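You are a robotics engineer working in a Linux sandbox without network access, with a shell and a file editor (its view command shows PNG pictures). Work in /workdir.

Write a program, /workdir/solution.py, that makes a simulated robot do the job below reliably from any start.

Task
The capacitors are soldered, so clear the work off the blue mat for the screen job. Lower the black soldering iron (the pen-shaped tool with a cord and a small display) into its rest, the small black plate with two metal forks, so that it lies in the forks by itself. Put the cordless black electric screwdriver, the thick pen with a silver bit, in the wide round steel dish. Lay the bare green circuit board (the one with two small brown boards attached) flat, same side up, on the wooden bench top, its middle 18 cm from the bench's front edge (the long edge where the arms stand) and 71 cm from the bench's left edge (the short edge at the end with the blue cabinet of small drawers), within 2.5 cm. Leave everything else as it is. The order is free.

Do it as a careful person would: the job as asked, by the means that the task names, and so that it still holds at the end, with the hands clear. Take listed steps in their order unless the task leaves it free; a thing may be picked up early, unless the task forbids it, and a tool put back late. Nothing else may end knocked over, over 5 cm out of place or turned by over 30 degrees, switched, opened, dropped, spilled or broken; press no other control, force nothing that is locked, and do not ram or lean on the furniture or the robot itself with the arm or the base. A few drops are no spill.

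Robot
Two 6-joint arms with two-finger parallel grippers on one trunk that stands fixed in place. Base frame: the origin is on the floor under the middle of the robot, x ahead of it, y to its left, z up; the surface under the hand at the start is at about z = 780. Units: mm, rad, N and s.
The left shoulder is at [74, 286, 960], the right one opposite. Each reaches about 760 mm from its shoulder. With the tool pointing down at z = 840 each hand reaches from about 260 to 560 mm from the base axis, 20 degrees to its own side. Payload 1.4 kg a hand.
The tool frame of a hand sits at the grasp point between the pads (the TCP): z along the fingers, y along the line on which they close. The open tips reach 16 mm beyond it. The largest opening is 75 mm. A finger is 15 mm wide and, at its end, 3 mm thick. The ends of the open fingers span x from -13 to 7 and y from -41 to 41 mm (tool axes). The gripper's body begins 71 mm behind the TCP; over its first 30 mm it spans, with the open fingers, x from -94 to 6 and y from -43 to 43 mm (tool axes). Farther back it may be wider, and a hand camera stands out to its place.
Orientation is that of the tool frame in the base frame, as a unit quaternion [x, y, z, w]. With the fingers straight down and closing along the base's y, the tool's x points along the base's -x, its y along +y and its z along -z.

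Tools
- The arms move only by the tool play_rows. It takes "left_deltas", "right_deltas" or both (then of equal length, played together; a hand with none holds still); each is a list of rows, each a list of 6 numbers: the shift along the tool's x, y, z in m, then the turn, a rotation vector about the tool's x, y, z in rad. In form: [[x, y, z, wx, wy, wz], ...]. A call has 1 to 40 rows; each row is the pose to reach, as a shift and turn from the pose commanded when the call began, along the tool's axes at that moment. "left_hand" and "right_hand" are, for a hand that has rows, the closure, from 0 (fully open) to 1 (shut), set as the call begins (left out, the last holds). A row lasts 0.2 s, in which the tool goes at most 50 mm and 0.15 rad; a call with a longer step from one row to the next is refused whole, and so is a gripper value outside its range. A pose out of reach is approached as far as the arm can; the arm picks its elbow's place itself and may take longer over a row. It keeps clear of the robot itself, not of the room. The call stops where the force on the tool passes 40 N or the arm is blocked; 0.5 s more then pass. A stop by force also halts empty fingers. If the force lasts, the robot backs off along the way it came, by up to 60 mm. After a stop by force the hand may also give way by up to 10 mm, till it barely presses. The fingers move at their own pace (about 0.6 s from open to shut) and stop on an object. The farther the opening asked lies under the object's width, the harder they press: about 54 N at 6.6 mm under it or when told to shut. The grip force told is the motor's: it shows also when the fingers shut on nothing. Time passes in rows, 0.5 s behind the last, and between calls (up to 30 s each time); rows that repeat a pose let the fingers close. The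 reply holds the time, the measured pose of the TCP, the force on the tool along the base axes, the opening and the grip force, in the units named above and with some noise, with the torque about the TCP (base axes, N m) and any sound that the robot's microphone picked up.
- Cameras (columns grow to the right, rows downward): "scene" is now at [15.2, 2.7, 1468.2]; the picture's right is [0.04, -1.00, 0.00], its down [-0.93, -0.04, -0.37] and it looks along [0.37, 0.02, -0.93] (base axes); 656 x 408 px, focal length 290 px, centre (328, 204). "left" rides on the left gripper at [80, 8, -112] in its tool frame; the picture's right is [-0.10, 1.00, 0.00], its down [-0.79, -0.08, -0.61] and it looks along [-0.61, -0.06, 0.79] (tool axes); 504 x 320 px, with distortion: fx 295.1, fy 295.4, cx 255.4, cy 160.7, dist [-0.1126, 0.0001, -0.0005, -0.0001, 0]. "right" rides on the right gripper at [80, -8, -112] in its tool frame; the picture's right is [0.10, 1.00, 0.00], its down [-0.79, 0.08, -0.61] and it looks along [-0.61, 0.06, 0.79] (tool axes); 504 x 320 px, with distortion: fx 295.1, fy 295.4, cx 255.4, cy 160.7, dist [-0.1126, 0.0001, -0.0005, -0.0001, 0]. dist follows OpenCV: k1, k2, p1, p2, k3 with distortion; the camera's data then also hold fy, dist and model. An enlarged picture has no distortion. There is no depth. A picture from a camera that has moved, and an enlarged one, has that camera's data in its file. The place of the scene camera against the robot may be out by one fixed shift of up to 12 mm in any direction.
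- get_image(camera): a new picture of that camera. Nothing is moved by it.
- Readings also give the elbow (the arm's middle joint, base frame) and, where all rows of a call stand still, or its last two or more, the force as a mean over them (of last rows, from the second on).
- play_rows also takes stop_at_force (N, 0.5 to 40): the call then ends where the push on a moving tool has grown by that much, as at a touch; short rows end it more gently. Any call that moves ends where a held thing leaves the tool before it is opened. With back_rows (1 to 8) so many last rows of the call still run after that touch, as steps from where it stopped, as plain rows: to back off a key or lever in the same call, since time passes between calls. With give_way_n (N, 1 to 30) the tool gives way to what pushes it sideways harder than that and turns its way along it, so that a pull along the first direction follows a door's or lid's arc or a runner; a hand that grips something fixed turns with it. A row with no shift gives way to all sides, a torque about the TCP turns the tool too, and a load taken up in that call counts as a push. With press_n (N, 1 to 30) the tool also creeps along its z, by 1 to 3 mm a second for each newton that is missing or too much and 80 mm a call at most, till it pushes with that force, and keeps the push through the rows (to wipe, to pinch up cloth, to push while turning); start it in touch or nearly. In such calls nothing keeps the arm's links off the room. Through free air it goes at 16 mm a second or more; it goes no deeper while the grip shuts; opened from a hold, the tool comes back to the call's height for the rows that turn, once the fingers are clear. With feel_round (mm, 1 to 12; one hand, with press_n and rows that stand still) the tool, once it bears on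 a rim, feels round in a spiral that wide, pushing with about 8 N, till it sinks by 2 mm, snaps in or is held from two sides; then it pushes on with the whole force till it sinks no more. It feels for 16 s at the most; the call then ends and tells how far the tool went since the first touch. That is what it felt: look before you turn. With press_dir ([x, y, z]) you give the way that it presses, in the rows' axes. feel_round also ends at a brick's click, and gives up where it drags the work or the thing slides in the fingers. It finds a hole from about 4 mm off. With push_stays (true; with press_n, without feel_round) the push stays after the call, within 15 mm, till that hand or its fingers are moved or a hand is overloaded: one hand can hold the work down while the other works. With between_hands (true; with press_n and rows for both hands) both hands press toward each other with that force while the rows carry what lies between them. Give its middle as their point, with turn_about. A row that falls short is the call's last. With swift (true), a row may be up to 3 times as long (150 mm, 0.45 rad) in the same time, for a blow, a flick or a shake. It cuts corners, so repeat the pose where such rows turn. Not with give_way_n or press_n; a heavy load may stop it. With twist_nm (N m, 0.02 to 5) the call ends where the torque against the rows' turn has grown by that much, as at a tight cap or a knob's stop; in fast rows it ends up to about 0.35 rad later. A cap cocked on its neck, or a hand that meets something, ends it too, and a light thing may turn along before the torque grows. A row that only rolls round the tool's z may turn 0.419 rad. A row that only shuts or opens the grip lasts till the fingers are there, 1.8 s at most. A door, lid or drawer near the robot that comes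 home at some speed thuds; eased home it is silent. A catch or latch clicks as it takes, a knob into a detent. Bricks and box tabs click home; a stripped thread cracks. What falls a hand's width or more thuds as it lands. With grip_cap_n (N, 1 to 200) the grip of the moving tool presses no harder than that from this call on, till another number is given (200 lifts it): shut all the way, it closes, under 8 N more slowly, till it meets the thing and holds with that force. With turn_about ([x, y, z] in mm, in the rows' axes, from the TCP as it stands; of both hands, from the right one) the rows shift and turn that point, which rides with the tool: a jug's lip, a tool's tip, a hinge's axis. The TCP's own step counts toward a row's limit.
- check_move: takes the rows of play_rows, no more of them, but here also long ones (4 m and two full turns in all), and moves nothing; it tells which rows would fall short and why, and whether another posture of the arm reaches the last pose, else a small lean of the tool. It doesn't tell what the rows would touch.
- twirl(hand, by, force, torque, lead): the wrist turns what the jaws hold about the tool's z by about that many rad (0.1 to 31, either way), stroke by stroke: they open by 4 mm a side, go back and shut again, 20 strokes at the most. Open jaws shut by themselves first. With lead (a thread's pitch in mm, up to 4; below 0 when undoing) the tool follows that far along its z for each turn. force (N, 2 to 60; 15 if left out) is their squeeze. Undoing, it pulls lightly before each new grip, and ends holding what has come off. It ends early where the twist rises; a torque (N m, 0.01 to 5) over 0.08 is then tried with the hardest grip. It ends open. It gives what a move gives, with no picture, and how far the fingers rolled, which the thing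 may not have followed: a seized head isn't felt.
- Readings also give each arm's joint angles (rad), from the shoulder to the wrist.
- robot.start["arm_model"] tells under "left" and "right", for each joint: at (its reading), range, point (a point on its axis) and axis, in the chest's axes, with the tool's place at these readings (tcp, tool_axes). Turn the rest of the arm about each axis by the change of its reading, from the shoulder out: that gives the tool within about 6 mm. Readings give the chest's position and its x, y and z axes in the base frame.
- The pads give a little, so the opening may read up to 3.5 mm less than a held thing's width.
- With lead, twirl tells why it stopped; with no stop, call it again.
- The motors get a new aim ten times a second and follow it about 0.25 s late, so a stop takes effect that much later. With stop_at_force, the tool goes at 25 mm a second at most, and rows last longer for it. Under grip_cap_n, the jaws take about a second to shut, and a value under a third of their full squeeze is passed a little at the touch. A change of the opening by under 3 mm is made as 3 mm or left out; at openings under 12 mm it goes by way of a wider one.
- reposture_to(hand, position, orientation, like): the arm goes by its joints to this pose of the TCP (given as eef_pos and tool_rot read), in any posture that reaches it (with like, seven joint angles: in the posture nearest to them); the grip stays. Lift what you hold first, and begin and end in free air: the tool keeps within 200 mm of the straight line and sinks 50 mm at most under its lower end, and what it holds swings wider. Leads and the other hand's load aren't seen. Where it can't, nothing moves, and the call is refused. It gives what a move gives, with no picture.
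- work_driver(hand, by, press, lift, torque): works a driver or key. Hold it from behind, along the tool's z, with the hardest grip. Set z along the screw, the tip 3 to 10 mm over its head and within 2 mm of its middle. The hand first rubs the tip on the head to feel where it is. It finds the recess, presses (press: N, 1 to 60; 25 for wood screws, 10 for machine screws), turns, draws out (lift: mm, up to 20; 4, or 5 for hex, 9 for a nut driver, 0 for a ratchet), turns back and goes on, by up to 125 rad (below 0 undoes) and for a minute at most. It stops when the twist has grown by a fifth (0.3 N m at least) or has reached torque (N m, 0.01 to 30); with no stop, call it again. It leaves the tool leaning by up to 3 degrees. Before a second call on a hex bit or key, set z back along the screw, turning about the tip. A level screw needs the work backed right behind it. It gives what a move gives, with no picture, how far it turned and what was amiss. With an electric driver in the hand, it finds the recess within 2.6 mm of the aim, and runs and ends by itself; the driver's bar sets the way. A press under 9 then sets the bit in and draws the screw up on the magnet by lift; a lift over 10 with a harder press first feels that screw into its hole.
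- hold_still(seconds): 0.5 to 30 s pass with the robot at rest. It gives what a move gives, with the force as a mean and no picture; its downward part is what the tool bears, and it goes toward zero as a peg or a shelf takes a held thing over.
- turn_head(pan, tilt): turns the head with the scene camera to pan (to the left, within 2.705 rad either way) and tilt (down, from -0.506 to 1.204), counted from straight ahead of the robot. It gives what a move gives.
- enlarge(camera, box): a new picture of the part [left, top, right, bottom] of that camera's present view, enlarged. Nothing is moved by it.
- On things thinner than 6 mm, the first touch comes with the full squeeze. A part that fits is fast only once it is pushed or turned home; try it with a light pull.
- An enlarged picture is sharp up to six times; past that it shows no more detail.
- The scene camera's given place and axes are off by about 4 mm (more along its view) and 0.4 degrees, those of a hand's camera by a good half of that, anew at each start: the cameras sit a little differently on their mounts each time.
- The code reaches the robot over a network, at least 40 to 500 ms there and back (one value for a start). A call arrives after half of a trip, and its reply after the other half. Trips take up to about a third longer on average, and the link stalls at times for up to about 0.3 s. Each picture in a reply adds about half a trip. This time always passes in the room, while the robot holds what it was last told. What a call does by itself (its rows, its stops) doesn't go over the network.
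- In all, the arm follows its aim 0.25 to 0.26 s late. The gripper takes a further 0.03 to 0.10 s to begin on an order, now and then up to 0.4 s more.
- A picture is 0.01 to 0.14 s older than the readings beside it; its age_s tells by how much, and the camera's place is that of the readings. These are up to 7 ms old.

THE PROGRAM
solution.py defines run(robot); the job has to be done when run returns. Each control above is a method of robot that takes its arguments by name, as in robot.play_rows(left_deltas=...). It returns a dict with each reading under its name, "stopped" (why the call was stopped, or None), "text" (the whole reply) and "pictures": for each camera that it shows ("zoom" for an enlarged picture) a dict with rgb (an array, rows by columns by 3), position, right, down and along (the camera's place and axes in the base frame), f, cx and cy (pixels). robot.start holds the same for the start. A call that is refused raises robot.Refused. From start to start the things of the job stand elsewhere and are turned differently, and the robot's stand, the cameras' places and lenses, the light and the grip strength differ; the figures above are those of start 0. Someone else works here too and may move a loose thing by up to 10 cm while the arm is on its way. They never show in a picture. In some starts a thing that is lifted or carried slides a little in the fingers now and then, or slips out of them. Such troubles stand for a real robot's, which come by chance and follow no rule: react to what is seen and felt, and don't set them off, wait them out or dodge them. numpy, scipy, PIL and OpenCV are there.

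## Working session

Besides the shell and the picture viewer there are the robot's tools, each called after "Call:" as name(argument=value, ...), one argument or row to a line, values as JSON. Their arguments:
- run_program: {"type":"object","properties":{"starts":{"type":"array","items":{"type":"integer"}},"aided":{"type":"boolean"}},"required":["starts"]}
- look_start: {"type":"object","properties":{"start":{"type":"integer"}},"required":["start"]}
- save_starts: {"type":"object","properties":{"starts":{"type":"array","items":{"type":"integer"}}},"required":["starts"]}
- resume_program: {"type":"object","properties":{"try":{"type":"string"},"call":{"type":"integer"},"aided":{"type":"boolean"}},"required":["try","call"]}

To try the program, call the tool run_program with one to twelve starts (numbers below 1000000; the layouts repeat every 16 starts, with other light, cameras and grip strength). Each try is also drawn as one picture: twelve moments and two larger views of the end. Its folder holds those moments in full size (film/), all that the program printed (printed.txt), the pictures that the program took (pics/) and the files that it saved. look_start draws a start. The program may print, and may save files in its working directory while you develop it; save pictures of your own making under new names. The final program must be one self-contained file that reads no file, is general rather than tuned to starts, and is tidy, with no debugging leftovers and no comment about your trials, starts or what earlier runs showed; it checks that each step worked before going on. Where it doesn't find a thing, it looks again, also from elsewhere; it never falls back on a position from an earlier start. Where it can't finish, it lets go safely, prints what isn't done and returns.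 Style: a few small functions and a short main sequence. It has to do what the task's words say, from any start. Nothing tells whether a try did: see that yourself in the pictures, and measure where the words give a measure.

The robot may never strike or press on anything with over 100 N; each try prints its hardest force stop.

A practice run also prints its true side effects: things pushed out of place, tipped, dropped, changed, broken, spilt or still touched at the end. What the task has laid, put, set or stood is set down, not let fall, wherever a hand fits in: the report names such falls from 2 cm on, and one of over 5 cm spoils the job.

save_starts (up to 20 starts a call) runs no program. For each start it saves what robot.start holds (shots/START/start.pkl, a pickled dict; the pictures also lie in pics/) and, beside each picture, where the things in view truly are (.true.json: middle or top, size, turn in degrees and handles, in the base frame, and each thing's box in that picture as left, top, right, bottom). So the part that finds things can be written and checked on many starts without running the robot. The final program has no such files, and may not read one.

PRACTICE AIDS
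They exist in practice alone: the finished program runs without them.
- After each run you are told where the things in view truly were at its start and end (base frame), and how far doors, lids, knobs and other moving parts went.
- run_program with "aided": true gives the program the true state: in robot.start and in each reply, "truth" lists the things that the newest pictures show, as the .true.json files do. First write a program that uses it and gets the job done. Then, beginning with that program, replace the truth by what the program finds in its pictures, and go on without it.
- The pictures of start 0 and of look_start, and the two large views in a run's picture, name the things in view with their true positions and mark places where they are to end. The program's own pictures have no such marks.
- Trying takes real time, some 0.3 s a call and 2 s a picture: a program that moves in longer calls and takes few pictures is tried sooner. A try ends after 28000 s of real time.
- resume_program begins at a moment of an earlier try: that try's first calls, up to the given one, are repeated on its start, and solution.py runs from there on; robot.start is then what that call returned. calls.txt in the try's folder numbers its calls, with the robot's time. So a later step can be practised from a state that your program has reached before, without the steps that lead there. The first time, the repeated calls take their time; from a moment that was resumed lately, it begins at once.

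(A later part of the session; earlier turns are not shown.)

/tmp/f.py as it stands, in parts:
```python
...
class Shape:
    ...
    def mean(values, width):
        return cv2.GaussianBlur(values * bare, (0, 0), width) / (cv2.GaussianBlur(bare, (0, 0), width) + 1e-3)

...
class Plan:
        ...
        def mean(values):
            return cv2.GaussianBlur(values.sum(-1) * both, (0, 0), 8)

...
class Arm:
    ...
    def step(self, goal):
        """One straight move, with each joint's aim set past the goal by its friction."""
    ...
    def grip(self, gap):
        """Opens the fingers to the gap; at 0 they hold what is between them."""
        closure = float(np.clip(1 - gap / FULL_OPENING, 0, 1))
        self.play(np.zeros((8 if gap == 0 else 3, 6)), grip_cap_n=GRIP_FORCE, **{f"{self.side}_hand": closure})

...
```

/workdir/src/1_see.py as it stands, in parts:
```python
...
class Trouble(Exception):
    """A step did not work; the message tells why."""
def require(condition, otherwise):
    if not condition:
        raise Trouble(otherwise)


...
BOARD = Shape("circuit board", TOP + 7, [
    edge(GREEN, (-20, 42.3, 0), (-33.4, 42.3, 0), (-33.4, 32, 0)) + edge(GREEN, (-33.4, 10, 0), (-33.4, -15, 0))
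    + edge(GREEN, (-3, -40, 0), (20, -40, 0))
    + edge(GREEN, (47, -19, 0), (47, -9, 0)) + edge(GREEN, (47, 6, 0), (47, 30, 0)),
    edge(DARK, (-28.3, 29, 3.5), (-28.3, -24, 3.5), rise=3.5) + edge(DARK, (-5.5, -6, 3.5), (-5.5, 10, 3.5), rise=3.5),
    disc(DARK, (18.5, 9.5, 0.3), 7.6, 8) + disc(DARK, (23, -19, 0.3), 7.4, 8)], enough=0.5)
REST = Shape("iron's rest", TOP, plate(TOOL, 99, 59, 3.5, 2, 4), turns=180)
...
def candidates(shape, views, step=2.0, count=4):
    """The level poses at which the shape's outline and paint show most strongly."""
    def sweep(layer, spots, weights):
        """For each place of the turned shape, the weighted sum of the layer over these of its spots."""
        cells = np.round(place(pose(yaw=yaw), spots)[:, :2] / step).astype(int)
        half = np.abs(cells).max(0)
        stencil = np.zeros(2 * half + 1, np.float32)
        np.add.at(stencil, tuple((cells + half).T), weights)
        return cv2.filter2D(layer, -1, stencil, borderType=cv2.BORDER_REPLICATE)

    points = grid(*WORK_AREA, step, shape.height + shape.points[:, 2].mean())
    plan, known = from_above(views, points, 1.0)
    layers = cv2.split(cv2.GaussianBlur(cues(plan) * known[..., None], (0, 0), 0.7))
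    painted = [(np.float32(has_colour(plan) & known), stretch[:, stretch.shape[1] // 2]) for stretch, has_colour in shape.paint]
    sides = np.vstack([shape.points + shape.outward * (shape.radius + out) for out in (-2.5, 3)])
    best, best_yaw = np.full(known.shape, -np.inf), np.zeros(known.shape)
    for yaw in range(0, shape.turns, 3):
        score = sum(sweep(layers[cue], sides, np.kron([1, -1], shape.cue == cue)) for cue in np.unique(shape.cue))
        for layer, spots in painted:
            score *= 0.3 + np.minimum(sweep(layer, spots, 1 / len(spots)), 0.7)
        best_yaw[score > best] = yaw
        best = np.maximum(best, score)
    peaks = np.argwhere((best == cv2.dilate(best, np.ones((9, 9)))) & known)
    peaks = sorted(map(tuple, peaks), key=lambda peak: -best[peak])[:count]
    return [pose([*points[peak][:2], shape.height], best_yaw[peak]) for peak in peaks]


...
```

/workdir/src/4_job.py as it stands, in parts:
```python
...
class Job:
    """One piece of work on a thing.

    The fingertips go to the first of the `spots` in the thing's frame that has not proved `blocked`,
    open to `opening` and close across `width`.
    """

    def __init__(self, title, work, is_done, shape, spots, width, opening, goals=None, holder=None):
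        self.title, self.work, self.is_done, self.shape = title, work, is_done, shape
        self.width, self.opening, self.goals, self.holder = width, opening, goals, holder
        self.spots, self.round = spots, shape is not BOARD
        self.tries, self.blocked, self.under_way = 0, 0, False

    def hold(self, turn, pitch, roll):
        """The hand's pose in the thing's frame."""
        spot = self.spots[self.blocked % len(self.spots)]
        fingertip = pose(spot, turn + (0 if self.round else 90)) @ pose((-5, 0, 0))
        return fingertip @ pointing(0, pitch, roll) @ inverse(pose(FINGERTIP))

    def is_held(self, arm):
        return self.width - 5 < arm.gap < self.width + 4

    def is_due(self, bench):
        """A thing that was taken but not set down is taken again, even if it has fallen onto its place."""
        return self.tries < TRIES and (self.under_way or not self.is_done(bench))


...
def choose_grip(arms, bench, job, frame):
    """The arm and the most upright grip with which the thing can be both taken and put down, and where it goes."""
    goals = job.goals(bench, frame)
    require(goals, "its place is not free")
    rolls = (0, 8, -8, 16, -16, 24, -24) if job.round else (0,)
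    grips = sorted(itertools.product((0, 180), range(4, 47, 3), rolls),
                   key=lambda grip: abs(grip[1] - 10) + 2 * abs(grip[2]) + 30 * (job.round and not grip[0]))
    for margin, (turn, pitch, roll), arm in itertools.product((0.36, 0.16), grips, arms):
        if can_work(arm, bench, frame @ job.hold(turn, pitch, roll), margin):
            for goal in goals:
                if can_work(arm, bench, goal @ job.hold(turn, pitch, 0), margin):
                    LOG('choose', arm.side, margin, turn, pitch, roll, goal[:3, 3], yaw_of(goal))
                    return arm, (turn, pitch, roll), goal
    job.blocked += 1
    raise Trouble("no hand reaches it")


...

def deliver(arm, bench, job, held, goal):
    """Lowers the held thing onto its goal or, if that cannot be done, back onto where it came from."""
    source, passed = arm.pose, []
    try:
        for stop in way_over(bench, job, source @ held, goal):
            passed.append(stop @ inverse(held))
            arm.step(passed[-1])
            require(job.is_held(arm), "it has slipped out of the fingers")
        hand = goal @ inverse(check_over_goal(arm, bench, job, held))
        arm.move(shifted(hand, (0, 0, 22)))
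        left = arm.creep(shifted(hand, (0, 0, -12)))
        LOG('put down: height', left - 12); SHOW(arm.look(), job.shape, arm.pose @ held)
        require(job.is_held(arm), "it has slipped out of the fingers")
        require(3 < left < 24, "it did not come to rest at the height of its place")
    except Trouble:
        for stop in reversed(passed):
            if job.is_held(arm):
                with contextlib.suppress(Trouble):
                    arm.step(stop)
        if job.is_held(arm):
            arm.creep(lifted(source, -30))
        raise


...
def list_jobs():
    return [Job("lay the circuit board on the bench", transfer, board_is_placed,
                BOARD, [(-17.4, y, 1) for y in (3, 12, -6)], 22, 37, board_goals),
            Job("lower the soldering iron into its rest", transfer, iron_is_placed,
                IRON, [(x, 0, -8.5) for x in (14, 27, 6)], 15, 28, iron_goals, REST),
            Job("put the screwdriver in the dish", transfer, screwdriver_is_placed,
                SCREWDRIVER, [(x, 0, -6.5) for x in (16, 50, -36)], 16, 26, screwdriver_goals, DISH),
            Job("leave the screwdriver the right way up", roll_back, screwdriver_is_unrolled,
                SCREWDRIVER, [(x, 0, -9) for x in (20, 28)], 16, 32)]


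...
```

View /workdir/runs/017_start1011/film.png

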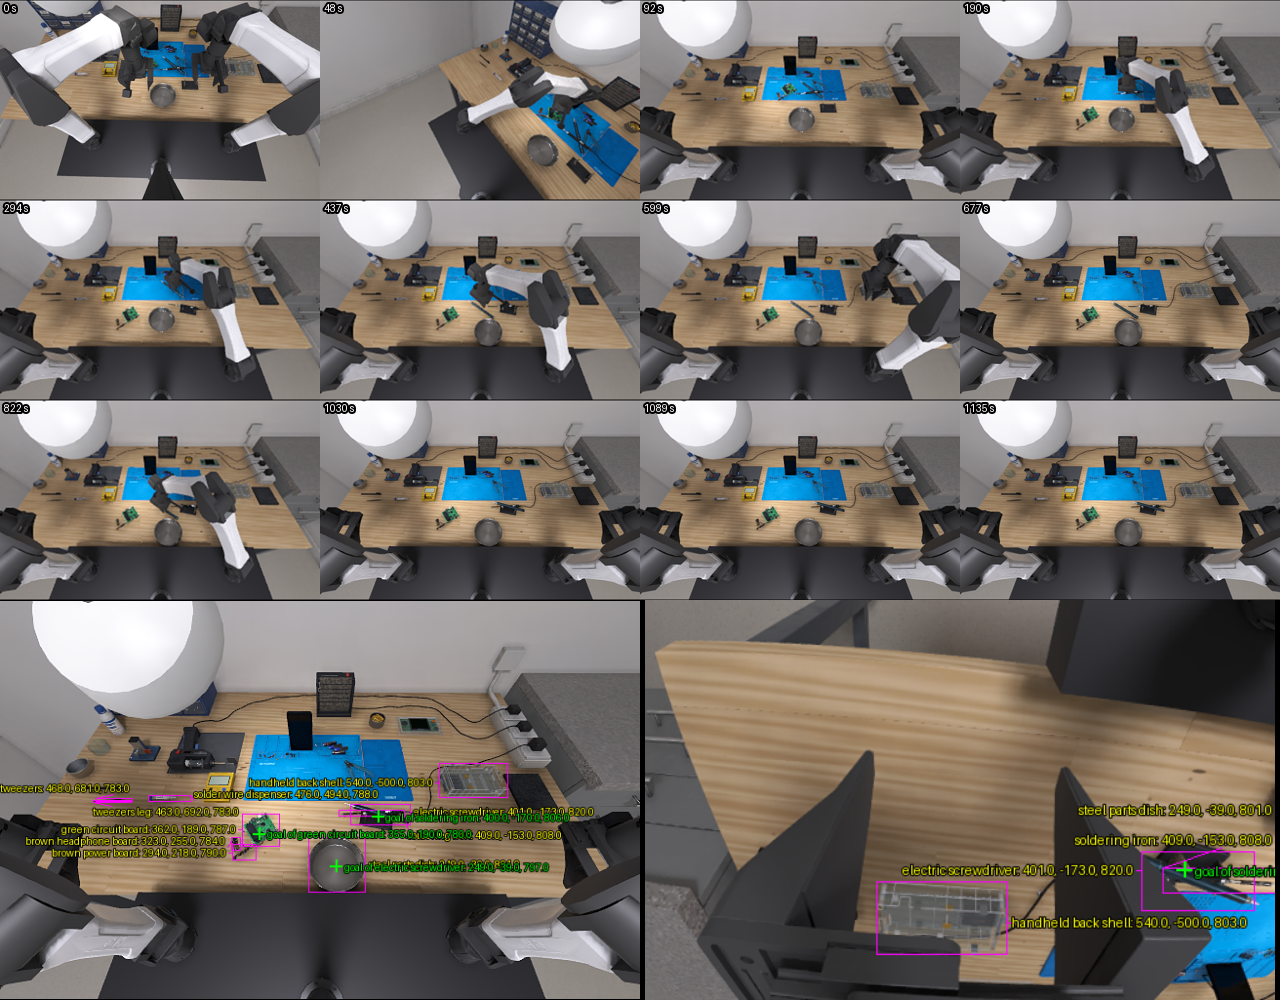

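```bash
cd /workdir; cat dev/final.py; ls runs/017_start1011/pics | grep png | head -80 | tr '\n' ' '
```

```text
#!/usr/bin/env python3
"""final build: sources without LOG/SHOW -> solution.py"""
import glob, re, ast, sys
text = ''.join(open(f).read() for f in sorted(glob.glob('/workdir/src/*.py')))
out = []
for line in text.split('\n'):
    if re.match(r'\s*(LOG|SHOW)\(', line):
        continue
    assert 'LOG(' not in line and 'SHOW(' not in line, line
    out.append(line)
text = '\n'.join(out)
tree = ast.parse(text)
names = [n.id for n in ast.walk(tree) if isinstance(n, ast.Name)] + [n.attr for n in ast.walk(tree) if isinstance(n, ast.Attribute)]
for n in ast.walk(tree):
    if isinstance(n, (ast.FunctionDef, ast.ClassDef)) and n.name not in names and not n.name.startswith('__') and n.name != 'run':
        print('unused def', n.name)
for n in set(names):
    if names.count(n) == 1:
        stores = [m for m in ast.walk(tree) if (isinstance(m, ast.Name) and m.id == n or isinstance(m, ast.Attribute) and m.attr == n) and isinstance(m.ctx, ast.Store)]
        if stores: print('stored only', n, stores[0].lineno)
open(sys.argv[1] if len(sys.argv) > 1 else '/workdir/solution.py', 'w').write(text)
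print(len(out), 'lines; longest', max(map(len, out)))
000_left.png 000_right.png 000_scene.png 004_right.png 008_left.png 010_scene.png 011_zoom.png 012_zoom.png 013_zoom.png 014_zoom.png 017_scene.png 018_zoom.png 026_left.png 033_left.png 058_scene.png 059_zoom.png 060_zoom.png 061_zoom.png 062_zoom.png 070_left.png 077_left.png 092_left.png 111_scene.png 112_zoom.png 113_zoom.png 114_zoom.png 115_zoom.png 123_right.png 130_right.png 143_right.png 161_scene.png 162_zoom.png 163_zoom.png 164_zoom.png 165_zoom.png 172_right.png 178_right.png 203_scene.png 204_zoom.png 205_zoom.png 206_zoom.png 207_zoom.png 214_right.png 220_right.png 236_right.png 261_scene.png 262_zoom.png 263_zoom.png 264_zoom.png 265_zoom.png 271_right.png 278_right.png 295_right.png 318_scene.png 319_zoom.png 320_zoom.png 321_zoom.png 322_zoom.png 328_right.png 335_right.png 349_right.png 374_scene.png 375_zoom.png 376_zoom.png 377_zoom.png 378_zoom.png 384_right.png 390_right.png 416_scene.png 417_zoom.png 418_zoom.png 419_zoom.png 420_zoom.png 426_right.png 432_right.png 449_right.png 477_scene.png 478_zoom.png 479_zoom.png 480_zoom.png 
```

```bash
cd /workdir; rm -rf src_v7; cp -r src src_v7; python3 - <<'E'
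p='src/4_job.py'
s=open(p).read()
def rep(a,b):
    global s
    assert s.count(a)==1,(s.count(a),a)
    s=s.replace(a,b)
rep('''    open to `opening` and close across `width`.
    """

    def __init__(self, title, work, is_done, shape, spots, width, opening, goals=None, holder=None):
        self.title, self.work, self.is_done, self.shape = title, work, is_done, shape
        self.width, self.opening, self.goals, self.holder = width, opening, goals, holder
        self.spots, self.round = spots, shape is not BOARD
''','''    open to `opening` and close across `width`.  The hand leans by about `lean`; on the iron, that
    keeps the broad part of the fingers out of the front fork.
    """

    def __init__(self, title, work, is_done, shape, spots, width, opening, goals=None, holder=None, lean=10):
        self.title, self.work, self.is_done, self.shape = title, work, is_done, shape
        self.width, self.opening, self.goals, self.holder = width, opening, goals, holder
        self.spots, self.lean, self.round = spots, lean, shape is not BOARD
''')
rep('''    """The arm and the most upright grip with which the thing can be both taken and put down, and where it goes."""''',
    '''    """The arm and the best grip with which the thing can be both taken and put down, and where it goes."""''')
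rep('abs(grip[1] - 10) + 2','abs(grip[1] - job.lean) + 2')
rep('''15, 28, iron_goals, REST),''','''15, 28, iron_goals, REST, lean=25),''')
rep('''def deliver(arm, bench, job, held, goal):
    """Lowers the held thing onto its goal or, if that cannot be done, back onto where it came from."""
''','''def let_go(arm, job):
    """Takes the push off the thing and opens the fingers, unless they are open."""
    if arm.gap < job.opening - 4:
        with contextlib.suppress(Trouble):
            arm.step(arm.pose)
        arm.grip(job.opening)


def deliver(arm, bench, job, held, goal):
    """Sets the held thing down on its goal or, if that cannot be done, lowers it back onto where it came from."""
''')
rep('''        require(3 < left < 24, "it did not come to rest at the height of its place")
''','''        require(3 < left < 24, "it did not come to rest at the height of its place")
        let_go(arm, job)
        if job.is_held(arm):
            arm.grip(0)
            job.blocked += 1
            raise Trouble("the fingers have no room to open")
''')
rep('''    with contextlib.suppress(Trouble):
        arm.step(arm.pose)
    arm.grip(job.opening)
    hand = arm.pose
''','''    let_go(arm, job)
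    hand = arm.pose
''')
open(p,'w').write(s)
p='src/1_see.py'
s=open(p).read()
rep('''    painted = [(np.float32(has_colour(plan) & known), stretch[:, stretch.shape[1] // 2]) for stretch, has_colour in shape.paint]
''','''    painted = [(np.float32(has_colour(plan) & known), stretch.mean(1)) for stretch, has_colour in shape.paint]
''')
open(p,'w').write(s)
E
dev/build.sh; python3 dev/final.py /tmp/f.py
```

```text
1102 lines; longest 120
```

```bash
cd /workdir; python3 - <<'E'
p='src/4_job.py'
s=open(p).read()
def rep(a,b):
    global s
    assert s.count(a)==1,(s.count(a),a)
    s=s.replace(a,b)
rep('''    """Takes the push off the thing and opens the fingers, unless they are open."""
    if arm.gap < job.opening - 4:
        with contextlib.suppress(Trouble):
            arm.step(arm.pose)
        arm.grip(job.opening)
''','''    """Takes the push off the thing and opens the fingers; tells whether they have opened."""
    if arm.gap < job.opening - 3:
        with contextlib.suppress(Trouble):
            arm.step(arm.pose)
        arm.grip(job.opening)
    return arm.gap > job.opening - 3
''')
rep('''        let_go(arm, job)
        if job.is_held(arm):
            arm.grip(0)
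''','''        if not let_go(arm, job):
            arm.grip(0)
''')
open(p,'w').write(s)
E
dev/build.sh; python3 dev/final.py /tmp/f.py
```

```text
1102 lines; longest 120
```

Call:
run_program(
  starts=[54,70,64,65,69,77,79,74],
  aided=true,
)

```text
start 54: the program ran to its end; ended at 242 s after 162 calls; force stops 0; side effects: none; picture: runs/026_start54/film.png
truly, at the start (base frame, mm): soldering iron middle [569.0, -100.0, 797.0], turned -89.0 degrees; soldering iron cradle top [460.0, -220.0, 806.0], turned -90.0 degrees; electric screwdriver middle [602.0, -124.0, 790.0], turned -135.0 degrees; steel parts dish middle [305.0, -57.0, 801.0], turned -98.0 degrees; green circuit board middle [610.0, 37.0, 789.0], turned -55.0 degrees; workbench front strip top [355.0, 0.0, 780.0], turned -90.0 degrees; soldering iron rest middle [460.0, -220.0, 802.0], turned -90.0 degrees; brown power board middle [541.0, 65.0, 792.0], turned to -0.0 degrees (shut -12.0, open 35.0); four-wire ribbon middle [558.0, 71.0, 788.0], turned to 0.0 degrees (shut -35.0, open 5.0); brown headphone board middle [570.0, 102.0, 786.0], turned to 0.0 degrees (shut -30.0, open 30.0); wire nippers middle [632.0, -155.0, 786.0], turned -90.0 degrees; tester key middle [545.0, 266.0, 807.0], slid to -0.0 (shut 0.0, open 2.0); nippers handle middle [648.0, -191.0, 788.0], turned to -0.0 degrees (shut 0.0, open 21.0); tester spring contact middle [526.0, 315.0, 790.0], slid to -0.0 (shut 0.0, open 2.0); volume wheel middle [641.0, 58.0, 790.0], turned to -0.0 degrees (shut 0.0, open 240.0); narrow sorting mat middle [660.0, -276.0, 782.0], turned -90.0 degrees
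truly, at the end (base frame, mm): soldering iron middle [461.0, -194.0, 812.0], turned -90.0 degrees; soldering iron cradle top [460.0, -220.0, 806.0], turned -90.0 degrees; electric screwdriver middle [327.0, -36.0, 821.0], turned -135.0 degrees; steel parts dish middle [305.0, -57.0, 801.0], turned -98.0 degrees; green circuit board middle [404.0, 134.0, 787.0], turned -56.0 degrees; workbench front strip top [355.0, 0.0, 780.0], turned -90.0 degrees; brown headphone board middle [367.0, 200.0, 784.0], turned to 2.5 degrees (shut -30.0, open 30.0); iron temperature key middle [462.0, -269.0, 817.0], slid to -0.0 (shut 0.0, open 1.0); solder wire dispenser middle [526.0, 444.0, 788.0], turned -87.0 degrees; brown power board middle [335.0, 164.0, 790.0], turned to -0.0 degrees (shut -12.0, open 35.0); tweezers leg middle [513.0, 642.0, 783.0], turned to -0.0 degrees (shut 0.0, open 4.0); tweezers middle [518.0, 631.0, 783.0], turned -86.0 degrees
truly, parts that move: brown power board turns from -12 (shut) to 35 (open) degrees: -0 at the start, -0 to -0 on the way, -0 at the end; four-wire ribbon turns from -35 (shut) to 5 (open) degrees: 0 at the start, -2.5 to 0.1 on the way, -2.5 at the end; brown headphone board turns from -30 (shut) to 30 (open) degrees: 0 at the start, 0 to 2.5 on the way, 2.5 at the end; tester key slides from 0 (shut) to 2 (open) mm: -0 at the start, -0 to -0 on the way, -0 at the end; nippers handle turns from 0 (shut) to 21 (open) degrees: -0 at the start, -0 to -0 on the way, -0 at the end; tester spring contact slides from 0 (shut) to 2 (open) mm: -0 at the start, -0 to -0 on the way, -0 at the end; volume wheel turns from 0 (shut) to 240 (open) degrees: -0 at the start, -0 to -0 on the way, 0 at the end; handheld battery drawer slides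 from 0 (shut) to 58 (open) mm: 0.1 at the start, 0.1 to 0.1 on the way, 0.1 at the end

start 70: the program ran to its end; ended at 321 s after 208 calls; force stops 0; side effects: none; picture: runs/026_start70/film.png
truly, at the start (base frame, mm): soldering iron middle [569.0, -99.0, 797.0], turned -89.0 degrees; soldering iron cradle top [460.0, -220.0, 806.0], turned -90.0 degrees; electric screwdriver middle [602.0, -124.0, 790.0], turned -135.0 degrees; steel parts dish middle [305.0, -57.0, 801.0], turned -98.0 degrees; green circuit board middle [610.0, 37.0, 789.0], turned -55.0 degrees; workbench front strip top [355.0, 0.0, 780.0], turned -90.0 degrees; soldering iron rest middle [460.0, -220.0, 802.0], turned -90.0 degrees; brown power board middle [541.0, 65.0, 792.0], turned to -0.0 degrees (shut -12.0, open 35.0); four-wire ribbon middle [558.0, 71.0, 788.0], turned to 0.0 degrees (shut -35.0, open 5.0); brown headphone board middle [570.0, 102.0, 786.0], turned to 0.0 degrees (shut -30.0, open 30.0); tester key middle [545.0, 266.0, 807.0], slid to -0.0 (shut 0.0, open 2.0); wire nippers middle [632.0, -155.0, 786.0], turned -90.0 degrees; tester spring contact middle [526.0, 315.0, 790.0], slid to -0.0 (shut 0.0, open 2.0); nippers handle middle [648.0, -191.0, 788.0], turned to -0.0 degrees (shut 0.0, open 21.0); volume wheel middle [641.0, 58.0, 790.0], turned to -0.0 degrees (shut 0.0, open 240.0); parts tester middle [564.0, 290.0, 793.0], turned -90.0 degrees
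truly, at the end (base frame, mm): soldering iron middle [461.0, -193.0, 812.0], turned -90.0 degrees; soldering iron cradle top [460.0, -220.0, 806.0], turned -90.0 degrees; electric screwdriver middle [325.0, -40.0, 821.0], turned -135.0 degrees; steel parts dish middle [305.0, -57.0, 801.0], turned -98.0 degrees; green circuit board middle [401.0, 141.0, 787.0], turned -54.0 degrees; workbench front strip top [355.0, 0.0, 780.0], turned -90.0 degrees; old 10 F capacitor c9 middle [309.0, 193.0, 789.0], turned -48.0 degrees; iron temperature key middle [461.0, -268.0, 817.0], slid to -0.0 (shut 0.0, open 1.0); old 100 F capacitor c10 middle [350.0, 199.0, 785.0], turned -77.0 degrees; old 100 F capacitor c8 middle [326.0, 174.0, 792.0], turned -48.0 degrees; old 100 F capacitor c11 middle [352.0, 192.0, 785.0], turned -78.0 degrees; solder wire dispenser middle [526.0, 444.0, 788.0], turned -87.0 degrees; brown headphone board middle [374.0, 205.0, 784.0], turned to 19.0 degrees (shut -30.0, open 30.0); brown power board middle [332.0, 168.0, 790.0], turned to 0.0 degrees (shut -12.0, open 35.0); case screw middle [537.0, -410.0, 782.0], turned -180.0 degrees; iron heat key middle [461.0, -218.0, 817.0], slid to -0.0 (shut 0.0, open 1.0)
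truly, parts that move: brown power board turns from -12 (shut) to 35 (open) degrees: -0 at the start, -0 to -0 on the way, 0 at the end; four-wire ribbon turns from -35 (shut) to 5 (open) degrees: 0 at the start, -18.4 to 0 on the way, -18.4 at the end; brown headphone board turns from -30 (shut) to 30 (open) degrees: 0 at the start, -1 to 19 on the way, 19 at the end; tester key slides from 0 (shut) to 2 (open) mm: -0 at the start, -0 to -0 on the way, -0 at the end; tester spring contact slides from 0 (shut) to 2 (open) mm: -0 at the start, -0 to -0 on the way, -0 at the end; nippers handle turns from 0 (shut) to 21 (open) degrees: -0 at the start, -0 to -0 on the way, -0 at the end; volume wheel turns from 0 (shut) to 240 (open) degrees: -0 at the start, -0 to -0 on the way, 0 at the end; handheld battery drawer slides from 0 (shut) to 58 (open) mm: 0.1 at the start, 0.1 to 0.1 on the way, 0.1 at the end

start 64: the program ran to its end; ended at 472 s after 308 calls; force stops 0; side effects: none; picture: runs/026_start64/film.png
truly, at the start (base frame, mm): soldering iron middle [519.0, -100.0, 797.0], turned -89.0 degrees; soldering iron cradle top [410.0, -220.0, 806.0], turned -90.0 degrees; electric screwdriver middle [552.0, -124.0, 790.0], turned -135.0 degrees; steel parts dish middle [344.0, -48.0, 801.0], turned 120.0 degrees; green circuit board middle [560.0, 37.0, 789.0], turned -55.0 degrees; workbench front strip top [305.0, 0.0, 780.0], turned -90.0 degrees; soldering iron rest middle [410.0, -220.0, 802.0], turned -90.0 degrees; brown power board middle [491.0, 65.0, 792.0], turned to -0.0 degrees (shut -12.0, open 35.0); four-wire ribbon middle [508.0, 71.0, 788.0], turned to 0.0 degrees (shut -35.0, open 5.0); brown headphone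 board middle [520.0, 102.0, 786.0], turned to 0.0 degrees (shut -30.0, open 30.0); wire nippers middle [582.0, -155.0, 786.0], turned -90.0 degrees; tester key middle [495.0, 266.0, 807.0], slid to -0.0 (shut 0.0, open 2.0); nippers handle middle [598.0, -191.0, 788.0], turned to -0.0 degrees (shut 0.0, open 21.0); narrow sorting mat middle [610.0, -276.0, 782.0], turned -90.0 degrees; handheld battery drawer middle [540.0, -482.0, 788.0], slid to 0.1 (shut 0.0, open 58.0); volume wheel middle [591.0, 58.0, 790.0], turned to -0.0 degrees (shut 0.0, open 240.0)
truly, at the end (base frame, mm): soldering iron middle [411.0, -201.0, 812.0], turned -91.0 degrees; soldering iron cradle top [410.0, -220.0, 806.0], turned -90.0 degrees; electric screwdriver middle [364.0, -29.0, 821.0], turned -135.0 degrees; steel parts dish middle [344.0, -48.0, 801.0], turned 121.0 degrees; green circuit board middle [358.0, 143.0, 787.0], turned -50.0 degrees; workbench front strip top [305.0, 0.0, 780.0], turned -90.0 degrees; iron temperature key middle [410.0, -276.0, 817.0], slid to -0.0 (shut 0.0, open 1.0); solder wire dispenser middle [476.0, 444.0, 788.0], turned -87.0 degrees; old 10 F capacitor c9 middle [263.0, 189.0, 789.0], turned -46.0 degrees; old 100 F capacitor c10 middle [291.0, 195.0, 785.0], turned -51.0 degrees; case screw middle [486.0, -410.0, 782.0], turned 180.0 degrees; tweezers leg middle [463.0, 642.0, 783.0], turned to -0.0 degrees (shut 0.0, open 4.0); brown headphone board middle [314.0, 206.0, 784.0], turned to 12.6 degrees (shut -30.0, open 30.0); tweezers middle [468.0, 631.0, 783.0], turned -86.0 degrees; old 100 F capacitor c11 middle [295.0, 189.0, 785.0], turned -49.0 degrees; iron heat key middle [411.0, -226.0, 817.0], slid to -0.0 (shut 0.0, open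 1.0)
truly, parts that move: brown power board turns from -12 (shut) to 35 (open) degrees: -0 at the start, -1.7 to 2.5 on the way, -1.4 at the end; four-wire ribbon turns from -35 (shut) to 5 (open) degrees: 0 at the start, -4.1 to 2.8 on the way, -4.1 at the end; brown headphone board turns from -30 (shut) to 30 (open) degrees: 0 at the start, -4.9 to 12.6 on the way, 12.6 at the end; tester key slides from 0 (shut) to 2 (open) mm: -0 at the start, -0 to -0 on the way, -0 at the end; nippers handle turns from 0 (shut) to 21 (open) degrees: -0 at the start, -0 to -0 on the way, -0 at the end; handheld battery drawer slides from 0 (shut) to 58 (open) mm: 0.1 at the start, 0.1 to 0.1 on the way, 0.1 at the end; volume wheel turns from 0 (shut) to 240 (open) degrees: -0 at the start, -0 to -0 on the way, 0 at the end; desoldering gun switch turns from -12 (shut) to 12 (open) degrees: -12 at the start, -12 to -12 on the way, -12 at the end
Could not lay the circuit board on the bench yet: the move was stopped (stopped in row 8 (right hand): the held thing left the tool; the commanded pose is now the measured one).
Could not lay the circuit board on the bench yet: the move was stopped (stopped in row 4 (left hand): the held thing left the tool; the commanded pose is now the measured one).
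Could not lay the circuit board on the bench yet: the move was stopped (stopped in row 5 (left hand): the held thing left the tool; the commanded pose is now the measured one).
Could not lay the circuit board on the bench yet: the move was stopped (stopped in row 4 (left hand): the held thing left the tool; the commanded pose is now the measured one).

start 65: the program ran to its end; ended at 236 s after 161 calls; force stops 0; side effects: none; picture: runs/026_start65/film.png
truly, at the start (base frame, mm): soldering iron middle [519.0, -50.0, 797.0], turned -89.0 degrees; soldering iron cradle top [410.0, -170.0, 806.0], turned -90.0 degrees; electric screwdriver middle [552.0, -74.0, 790.0], turned -135.0 degrees; steel parts dish middle [265.0, 17.0, 801.0], turned 162.0 degrees; green circuit board middle [560.0, 87.0, 789.0], turned -55.0 degrees; workbench front strip top [305.0, 50.0, 780.0], turned -90.0 degrees; soldering iron rest middle [410.0, -170.0, 802.0], turned -90.0 degrees; brown power board middle [491.0, 115.0, 792.0], turned to -0.0 degrees (shut -12.0, open 35.0); four-wire ribbon middle [508.0, 121.0, 788.0], turned to 0.0 degrees (shut -35.0, open 5.0); brown headphone board middle [520.0, 152.0, 786.0], turned to 0.0 degrees (shut -30.0, open 30.0); tester key middle [495.0, 316.0, 807.0], slid to -0.0 (shut 0.0, open 2.0); wire nippers middle [582.0, -105.0, 786.0], turned -90.0 degrees; volume wheel middle [591.0, 108.0, 790.0], turned to -0.0 degrees (shut 0.0, open 240.0); nippers handle middle [598.0, -141.0, 788.0], turned to -0.0 degrees (shut 0.0, open 21.0); tester spring contact middle [476.0, 365.0, 790.0], slid to -0.0 (shut 0.0, open 2.0); parts tester middle [514.0, 340.0, 793.0], turned -90.0 degrees
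truly, at the end (base frame, mm): soldering iron middle [410.0, -144.0, 812.0], turned -90.0 degrees; soldering iron cradle top [410.0, -170.0, 806.0], turned -90.0 degrees; electric screwdriver middle [282.0, 47.0, 822.0], turned -120.0 degrees; steel parts dish middle [265.0, 17.0, 801.0], turned 162.0 degrees; green circuit board middle [366.0, 187.0, 787.0], turned -55.0 degrees; old 10 F capacitor c9 middle [274.0, 240.0, 789.0], turned -50.0 degrees; old 100 F capacitor c10 middle [304.0, 247.0, 785.0], turned -84.0 degrees; old 100 F capacitor c11 middle [307.0, 239.0, 785.0], turned -83.0 degrees; brown headphone board middle [329.0, 253.0, 784.0], turned to 8.0 degrees (shut -30.0, open 30.0); old 100 F capacitor c8 middle [291.0, 222.0, 792.0], turned -50.0 degrees; brown power board middle [297.0, 215.0, 790.0], turned to 0.0 degrees (shut -12.0, open 35.0); four-wire ribbon middle [316.0, 222.0, 786.0], turned to -4.2 degrees (shut -35.0, open 5.0); old 33 F capacitor c7 middle [300.0, 210.0, 790.0], turned -50.0 degrees; solder wire dispenser middle [476.0, 494.0, 788.0], turned -87.0 degrees; old 100 F capacitor c5 middle [377.0, 197.0, 786.0], turned -55.0 degrees; old 10 F capacitor c4 middle [336.0, 166.0, 786.0], turned -55.0 degrees
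truly, parts that move: brown power board turns from -12 (shut) to 35 (open) degrees: -0 at the start, -0 to -0 on the way, 0 at the end; four-wire ribbon turns from -35 (shut) to 5 (open) degrees: 0 at the start, -4.2 to 0.1 on the way, -4.2 at the end; brown headphone board turns from -30 (shut) to 30 (open) degrees: 0 at the start, -0.1 to 8.1 on the way, 8 at the end; tester key slides from 0 (shut) to 2 (open) mm: -0 at the start, -0 to -0 on the way, -0 at the end; volume wheel turns from 0 (shut) to 240 (open) degrees: -0 at the start, -0 to -0 on the way, 0 at the end; nippers handle turns from 0 (shut) to 21 (open) degrees: -0 at the start, -0 to -0 on the way, -0 at the end; tester spring contact slides from 0 (shut) to 2 (open) mm: -0 at the start, -0 to -0 on the way, -0 at the end; handheld battery drawer slides from 0 (shut) to 58 (open) mm: 0.1 at the start, 0.1 to 0.1 on the way, 0.1 at the end

start 69: the program ran to its end; ended at 249 s after 161 calls; force stops 0; side effects: none; picture: runs/026_start69/film.png
truly, at the start (base frame, mm): soldering iron middle [519.0, 0.0, 797.0], turned -89.0 degrees; soldering iron cradle top [410.0, -120.0, 806.0], turned -90.0 degrees; electric screwdriver middle [552.0, -24.0, 790.0], turned -135.0 degrees; steel parts dish middle [314.0, 65.0, 801.0], turned 174.0 degrees; green circuit board middle [560.0, 137.0, 789.0], turned -55.0 degrees; workbench front strip top [305.0, 100.0, 780.0], turned -90.0 degrees; soldering iron rest middle [410.0, -120.0, 802.0], turned -90.0 degrees; brown power board middle [491.0, 165.0, 792.0], turned to -0.0 degrees (shut -12.0, open 35.0); four-wire ribbon middle [508.0, 171.0, 788.0], turned to 0.0 degrees (shut -35.0, open 5.0); brown headphone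 board middle [520.0, 202.0, 786.0], turned to 0.0 degrees (shut -30.0, open 30.0); wire nippers middle [582.0, -55.0, 786.0], turned -90.0 degrees; volume wheel middle [591.0, 158.0, 790.0], turned to -0.0 degrees (shut 0.0, open 240.0); nippers handle middle [598.0, -91.0, 788.0], turned to -0.0 degrees (shut 0.0, open 21.0); tester key middle [495.0, 366.0, 807.0], slid to -0.0 (shut 0.0, open 2.0); narrow sorting mat middle [610.0, -176.0, 782.0], turned -90.0 degrees; large silicone mat middle [622.0, 104.0, 783.0], turned -90.0 degrees
truly, at the end (base frame, mm): soldering iron middle [412.0, -95.0, 812.0], turned -90.0 degrees; soldering iron cradle top [411.0, -120.0, 806.0], turned -90.0 degrees; electric screwdriver middle [334.0, 86.0, 821.0], turned -135.0 degrees; steel parts dish middle [314.0, 65.0, 801.0], turned 174.0 degrees; green circuit board middle [361.0, 241.0, 787.0], turned -55.0 degrees; workbench front strip top [305.0, 100.0, 780.0], turned -90.0 degrees; old 10 F capacitor c9 middle [271.0, 295.0, 789.0], turned -51.0 degrees; old 100 F capacitor c10 middle [304.0, 299.0, 785.0], turned -82.0 degrees; old 100 F capacitor c8 middle [287.0, 276.0, 792.0], turned -51.0 degrees; old 100 F capacitor c11 middle [307.0, 292.0, 785.0], turned -81.0 degrees; brown headphone board middle [328.0, 307.0, 784.0], turned to 17.4 degrees (shut -30.0, open 30.0); brown power board middle [293.0, 270.0, 790.0], turned to -1.2 degrees (shut -12.0, open 35.0); old 33 F capacitor c7 middle [297.0, 264.0, 790.0], turned -51.0 degrees; four-wire ribbon middle [314.0, 276.0, 786.0], turned to -9.5 degrees (shut -35.0, open 5.0); solder wire dispenser middle [476.0, 544.0, 788.0], turned -87.0 degrees; old 100 F capacitor c5 middle [373.0, 252.0, 786.0], turned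 -54.0 degrees
truly, parts that move: brown power board turns from -12 (shut) to 35 (open) degrees: -0 at the start, -1.2 to -0 on the way, -1.2 at the end; four-wire ribbon turns from -35 (shut) to 5 (open) degrees: 0 at the start, -9.6 to 0 on the way, -9.5 at the end; brown headphone board turns from -30 (shut) to 30 (open) degrees: 0 at the start, 0 to 17.4 on the way, 17.4 at the end; volume wheel turns from 0 (shut) to 240 (open) degrees: -0 at the start, -0 to -0 on the way, 0 at the end; nippers handle turns from 0 (shut) to 21 (open) degrees: -0 at the start, -0 to -0 on the way, -0 at the end; tester key slides from 0 (shut) to 2 (open) mm: -0 at the start, -0 to -0 on the way, -0 at the end; handheld battery drawer slides from 0 (shut) to 58 (open) mm: 0.1 at the start, 0.1 to 0.1 on the way, 0.1 at the end; tester spring contact slides from 0 (shut) to 2 (open) mm: -0 at the start, -0 to -0 on the way, -0 at the end

start 77: the program ran to its end; ended at 260 s after 161 calls; force stops 0; side effects: none; picture: runs/026_start77/film.png
truly, at the start (base frame, mm): soldering iron middle [519.0, -99.0, 797.0], turned -89.0 degrees; soldering iron cradle top [410.0, -220.0, 806.0], turned -90.0 degrees; electric screwdriver middle [552.0, -124.0, 790.0], turned -135.0 degrees; steel parts dish middle [260.0, -73.0, 801.0], turned -20.0 degrees; green circuit board middle [560.0, 37.0, 789.0], turned -55.0 degrees; workbench front strip top [305.0, 0.0, 780.0], turned -90.0 degrees; soldering iron rest middle [410.0, -220.0, 802.0], turned -90.0 degrees; brown power board middle [491.0, 65.0, 792.0], turned to -0.0 degrees (shut -12.0, open 35.0); four-wire ribbon middle [508.0, 71.0, 788.0], turned to 0.0 degrees (shut -35.0, open 5.0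); brown headphone board middle [520.0, 102.0, 786.0], turned to 0.0 degrees (shut -30.0, open 30.0); wire nippers middle [582.0, -155.0, 786.0], turned -90.0 degrees; tester key middle [495.0, 266.0, 807.0], slid to -0.0 (shut 0.0, open 2.0); nippers handle middle [598.0, -191.0, 788.0], turned to -0.0 degrees (shut 0.0, open 21.0); tester spring contact middle [476.0, 315.0, 790.0], slid to -0.0 (shut 0.0, open 2.0); volume wheel middle [591.0, 58.0, 790.0], turned to -0.0 degrees (shut 0.0, open 240.0); narrow sorting mat middle [610.0, -276.0, 782.0], turned -90.0 degrees
truly, at the end (base frame, mm): soldering iron middle [410.0, -191.0, 812.0], turned -90.0 degrees; soldering iron cradle top [410.0, -220.0, 806.0], turned -90.0 degrees; electric screwdriver middle [278.0, -52.0, 821.0], turned -135.0 degrees; steel parts dish middle [260.0, -73.0, 801.0], turned -20.0 degrees; green circuit board middle [363.0, 141.0, 787.0], turned -55.0 degrees; workbench front strip top [305.0, 0.0, 780.0], turned -90.0 degrees; solder wire dispenser middle [476.0, 444.0, 788.0], turned -87.0 degrees; tweezers leg middle [463.0, 642.0, 783.0], turned to -0.0 degrees (shut 0.0, open 4.0); tweezers middle [468.0, 631.0, 783.0], turned -86.0 degrees; brown headphone board middle [326.0, 206.0, 784.0], turned to 0.0 degrees (shut -30.0, open 30.0); brown power board middle [294.0, 169.0, 790.0], turned to -0.0 degrees (shut -12.0, open 35.0); four-wire ribbon middle [313.0, 176.0, 786.0], turned to -3.0 degrees (shut -35.0, open 5.0); soldering iron rest middle [410.0, -220.0, 802.0], turned -90.0 degrees; handheld battery drawer middle [540.0, -482.0, 788.0], slid to 0.1 (shut 0.0, open 58.0)
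truly, parts that move: brown power board turns from -12 (shut) to 35 (open) degrees: -0 at the start, -0 to -0 on the way, -0 at the end; four-wire ribbon turns from -35 (shut) to 5 (open) degrees: 0 at the start, -3 to 0 on the way, -3 at the end; brown headphone board turns from -30 (shut) to 30 (open) degrees: 0 at the start, 0 to 0 on the way, 0 at the end; tester key slides from 0 (shut) to 2 (open) mm: -0 at the start, -0 to -0 on the way, -0 at the end; nippers handle turns from 0 (shut) to 21 (open) degrees: -0 at the start, -0 to -0 on the way, -0 at the end; tester spring contact slides from 0 (shut) to 2 (open) mm: -0 at the start, -0 to -0 on the way, -0 at the end; volume wheel turns from 0 (shut) to 240 (open) degrees: -0 at the start, -0 to -0 on the way, 0 at the end; handheld battery drawer slides from 0 (shut) to 58 (open) mm: 0.1 at the start, 0.1 to 0.1 on the way, 0.1 at the end

start 79: the program ran to its end; ended at 316 s after 200 calls; force stops 0; side effects: none; picture: runs/026_start79/film.png
truly, at the start (base frame, mm): soldering iron middle [519.0, -100.0, 797.0], turned -89.0 degrees; soldering iron cradle top [410.0, -220.0, 806.0], turned -90.0 degrees; electric screwdriver middle [552.0, -124.0, 790.0], turned -135.0 degrees; steel parts dish middle [285.0, -35.0, 801.0], turned 165.0 degrees; green circuit board middle [560.0, 37.0, 789.0], turned -55.0 degrees; workbench front strip top [305.0, 0.0, 780.0], turned -90.0 degrees; soldering iron rest middle [410.0, -220.0, 802.0], turned -90.0 degrees; brown power board middle [491.0, 65.0, 792.0], turned to -0.0 degrees (shut -12.0, open 35.0); four-wire ribbon middle [508.0, 71.0, 788.0], turned to 0.0 degrees (shut -35.0, open 5.0); brown headphone board middle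 [520.0, 102.0, 786.0], turned to 0.0 degrees (shut -30.0, open 30.0); wire nippers middle [582.0, -155.0, 786.0], turned -90.0 degrees; tester key middle [495.0, 266.0, 807.0], slid to -0.0 (shut 0.0, open 2.0); nippers handle middle [598.0, -191.0, 788.0], turned to -0.0 degrees (shut 0.0, open 21.0); tester spring contact middle [476.0, 315.0, 790.0], slid to -0.0 (shut 0.0, open 2.0); volume wheel middle [591.0, 58.0, 790.0], turned to -0.0 degrees (shut 0.0, open 240.0); narrow sorting mat middle [610.0, -276.0, 782.0], turned -90.0 degrees
truly, at the end (base frame, mm): soldering iron middle [411.0, -196.0, 812.0], turned -91.0 degrees; soldering iron cradle top [410.0, -220.0, 806.0], turned -90.0 degrees; electric screwdriver middle [304.0, -15.0, 821.0], turned -135.0 degrees; steel parts dish middle [285.0, -35.0, 801.0], turned 165.0 degrees; green circuit board middle [360.0, 129.0, 787.0], turned -55.0 degrees; workbench front strip top [305.0, 0.0, 780.0], turned -90.0 degrees; iron temperature key middle [410.0, -271.0, 817.0], slid to -0.0 (shut 0.0, open 1.0); solder wire dispenser middle [476.0, 444.0, 788.0], turned -87.0 degrees; case screw middle [486.0, -410.0, 782.0], turned 180.0 degrees; tweezers leg middle [463.0, 642.0, 783.0], turned to -0.0 degrees (shut 0.0, open 4.0); iron heat key middle [410.0, -221.0, 817.0], slid to -0.0 (shut 0.0, open 1.0); tweezers middle [468.0, 631.0, 783.0], turned -86.0 degrees; brown headphone board middle [321.0, 195.0, 784.0], turned to 8.4 degrees (shut -30.0, open 30.0); soldering iron rest middle [410.0, -220.0, 802.0], turned -90.0 degrees; handheld battery drawer middle [540.0, -482.0, 788.0], slid to 0.0 (shut 0.0, open 58.0); handheld back shell middle [540.0, -550.0, 803.0], turned -90.0 degrees
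truly, parts that move: brown power board turns from -12 (shut) to 35 (open) degrees: -0 at the start, -0.4 to -0 on the way, -0.4 at the end; four-wire ribbon turns from -35 (shut) to 5 (open) degrees: 0 at the start, -3.2 to 1.4 on the way, -3.2 at the end; brown headphone board turns from -30 (shut) to 30 (open) degrees: 0 at the start, 0 to 8.4 on the way, 8.4 at the end; tester key slides from 0 (shut) to 2 (open) mm: -0 at the start, -0 to -0 on the way, -0 at the end; nippers handle turns from 0 (shut) to 21 (open) degrees: -0 at the start, -0 to -0 on the way, -0 at the end; tester spring contact slides from 0 (shut) to 2 (open) mm: -0 at the start, -0 to -0 on the way, -0 at the end; volume wheel turns from 0 (shut) to 240 (open) degrees: -0 at the start, -0 to -0 on the way, 0 at the end; handheld battery drawer slides from 0 (shut) to 58 (open) mm: 0.1 at the start, 0 to 0.1 on the way, 0 at the end
Could not lower the soldering iron into its rest yet: the move was stopped (stopped in row 5 (right hand): the held thing left the tool; the commanded pose is now the measured one).

start 74: the program ran to its end; ended at 247 s after 166 calls; force stops 0; side effects: none; picture: runs/026_start74/film.png
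truly, at the start (base frame, mm): soldering iron middle [519.0, -50.0, 797.0], turned -89.0 degrees; soldering iron cradle top [410.0, -170.0, 806.0], turned -90.0 degrees; electric screwdriver middle [552.0, -74.0, 790.0], turned -135.0 degrees; steel parts dish middle [263.0, -50.0, 801.0], turned -173.0 degrees; green circuit board middle [560.0, 87.0, 789.0], turned -55.0 degrees; workbench front strip top [305.0, 50.0, 780.0], turned -90.0 degrees; soldering iron rest middle [410.0, -170.0, 802.0], turned -90.0 degrees; brown power board middle [491.0, 115.0, 792.0], turned to -0.0 degrees (shut -12.0, open 35.0); four-wire ribbon middle [508.0, 121.0, 788.0], turned to 0.0 degrees (shut -35.0, open 5.0); wire nippers middle [582.0, -105.0, 786.0], turned -90.0 degrees; brown headphone board middle [520.0, 152.0, 786.0], turned to 0.0 degrees (shut -30.0, open 30.0); nippers handle middle [598.0, -141.0, 788.0], turned to -0.0 degrees (shut 0.0, open 21.0); tester key middle [495.0, 316.0, 807.0], slid to -0.0 (shut 0.0, open 2.0); narrow sorting mat middle [610.0, -226.0, 782.0], turned -90.0 degrees; tester spring contact middle [476.0, 365.0, 790.0], slid to -0.0 (shut 0.0, open 2.0); volume wheel middle [591.0, 108.0, 790.0], turned to -0.0 degrees (shut 0.0, open 240.0)
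truly, at the end (base frame, mm): soldering iron middle [411.0, -142.0, 812.0], turned -91.0 degrees; soldering iron cradle top [410.0, -170.0, 806.0], turned -90.0 degrees; electric screwdriver middle [281.0, -20.0, 822.0], turned -120.0 degrees; steel parts dish middle [263.0, -50.0, 801.0], turned -173.0 degrees; green circuit board middle [363.0, 199.0, 787.0], turned -55.0 degrees; workbench front strip top [305.0, 50.0, 780.0], turned -90.0 degrees; old 10 F capacitor c9 middle [272.0, 252.0, 789.0], turned -49.0 degrees; old 100 F capacitor c10 middle [305.0, 257.0, 785.0], turned -81.0 degrees; old 100 F capacitor c8 middle [288.0, 234.0, 792.0], turned -49.0 degrees; old 100 F capacitor c11 middle [309.0, 250.0, 785.0], turned -84.0 degrees; brown headphone board middle [329.0, 265.0, 784.0], turned to 17.8 degrees (shut -30.0, open 30.0); brown power board middle [295.0, 227.0, 790.0], turned to 0.0 degrees (shut -12.0, open 35.0); old 33 F capacitor c7 middle [298.0, 222.0, 790.0], turned -49.0 degrees; four-wire ribbon middle [316.0, 234.0, 786.0], turned to -9.1 degrees (shut -35.0, open 5.0); solder wire dispenser middle [476.0, 494.0, 788.0], turned -87.0 degrees; old 100 F capacitor c5 middle [374.0, 210.0, 785.0], turned -54.0 degrees
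truly, parts that move: brown power board turns from -12 (shut) to 35 (open) degrees: -0 at the start, -0 to -0 on the way, 0 at the end; four-wire ribbon turns from -35 (shut) to 5 (open) degrees: 0 at the start, -9.1 to 0 on the way, -9.1 at the end; brown headphone board turns from -30 (shut) to 30 (open) degrees: 0 at the start, 0 to 17.8 on the way, 17.8 at the end; nippers handle turns from 0 (shut) to 21 (open) degrees: -0 at the start, -0 to -0 on the way, -0 at the end; tester key slides from 0 (shut) to 2 (open) mm: -0 at the start, -0 to -0 on the way, -0 at the end; tester spring contact slides from 0 (shut) to 2 (open) mm: -0 at the start, -0 to -0 on the way, -0 at the end; volume wheel turns from 0 (shut) to 240 (open) degrees: -0 at the start, -0 to -0 on the way, 0 at the end; handheld battery drawer slides from 0 (shut) to 58 (open) mm: 0.1 at the start, 0.1 to 0.1 on the way, 0.1 at the end
```

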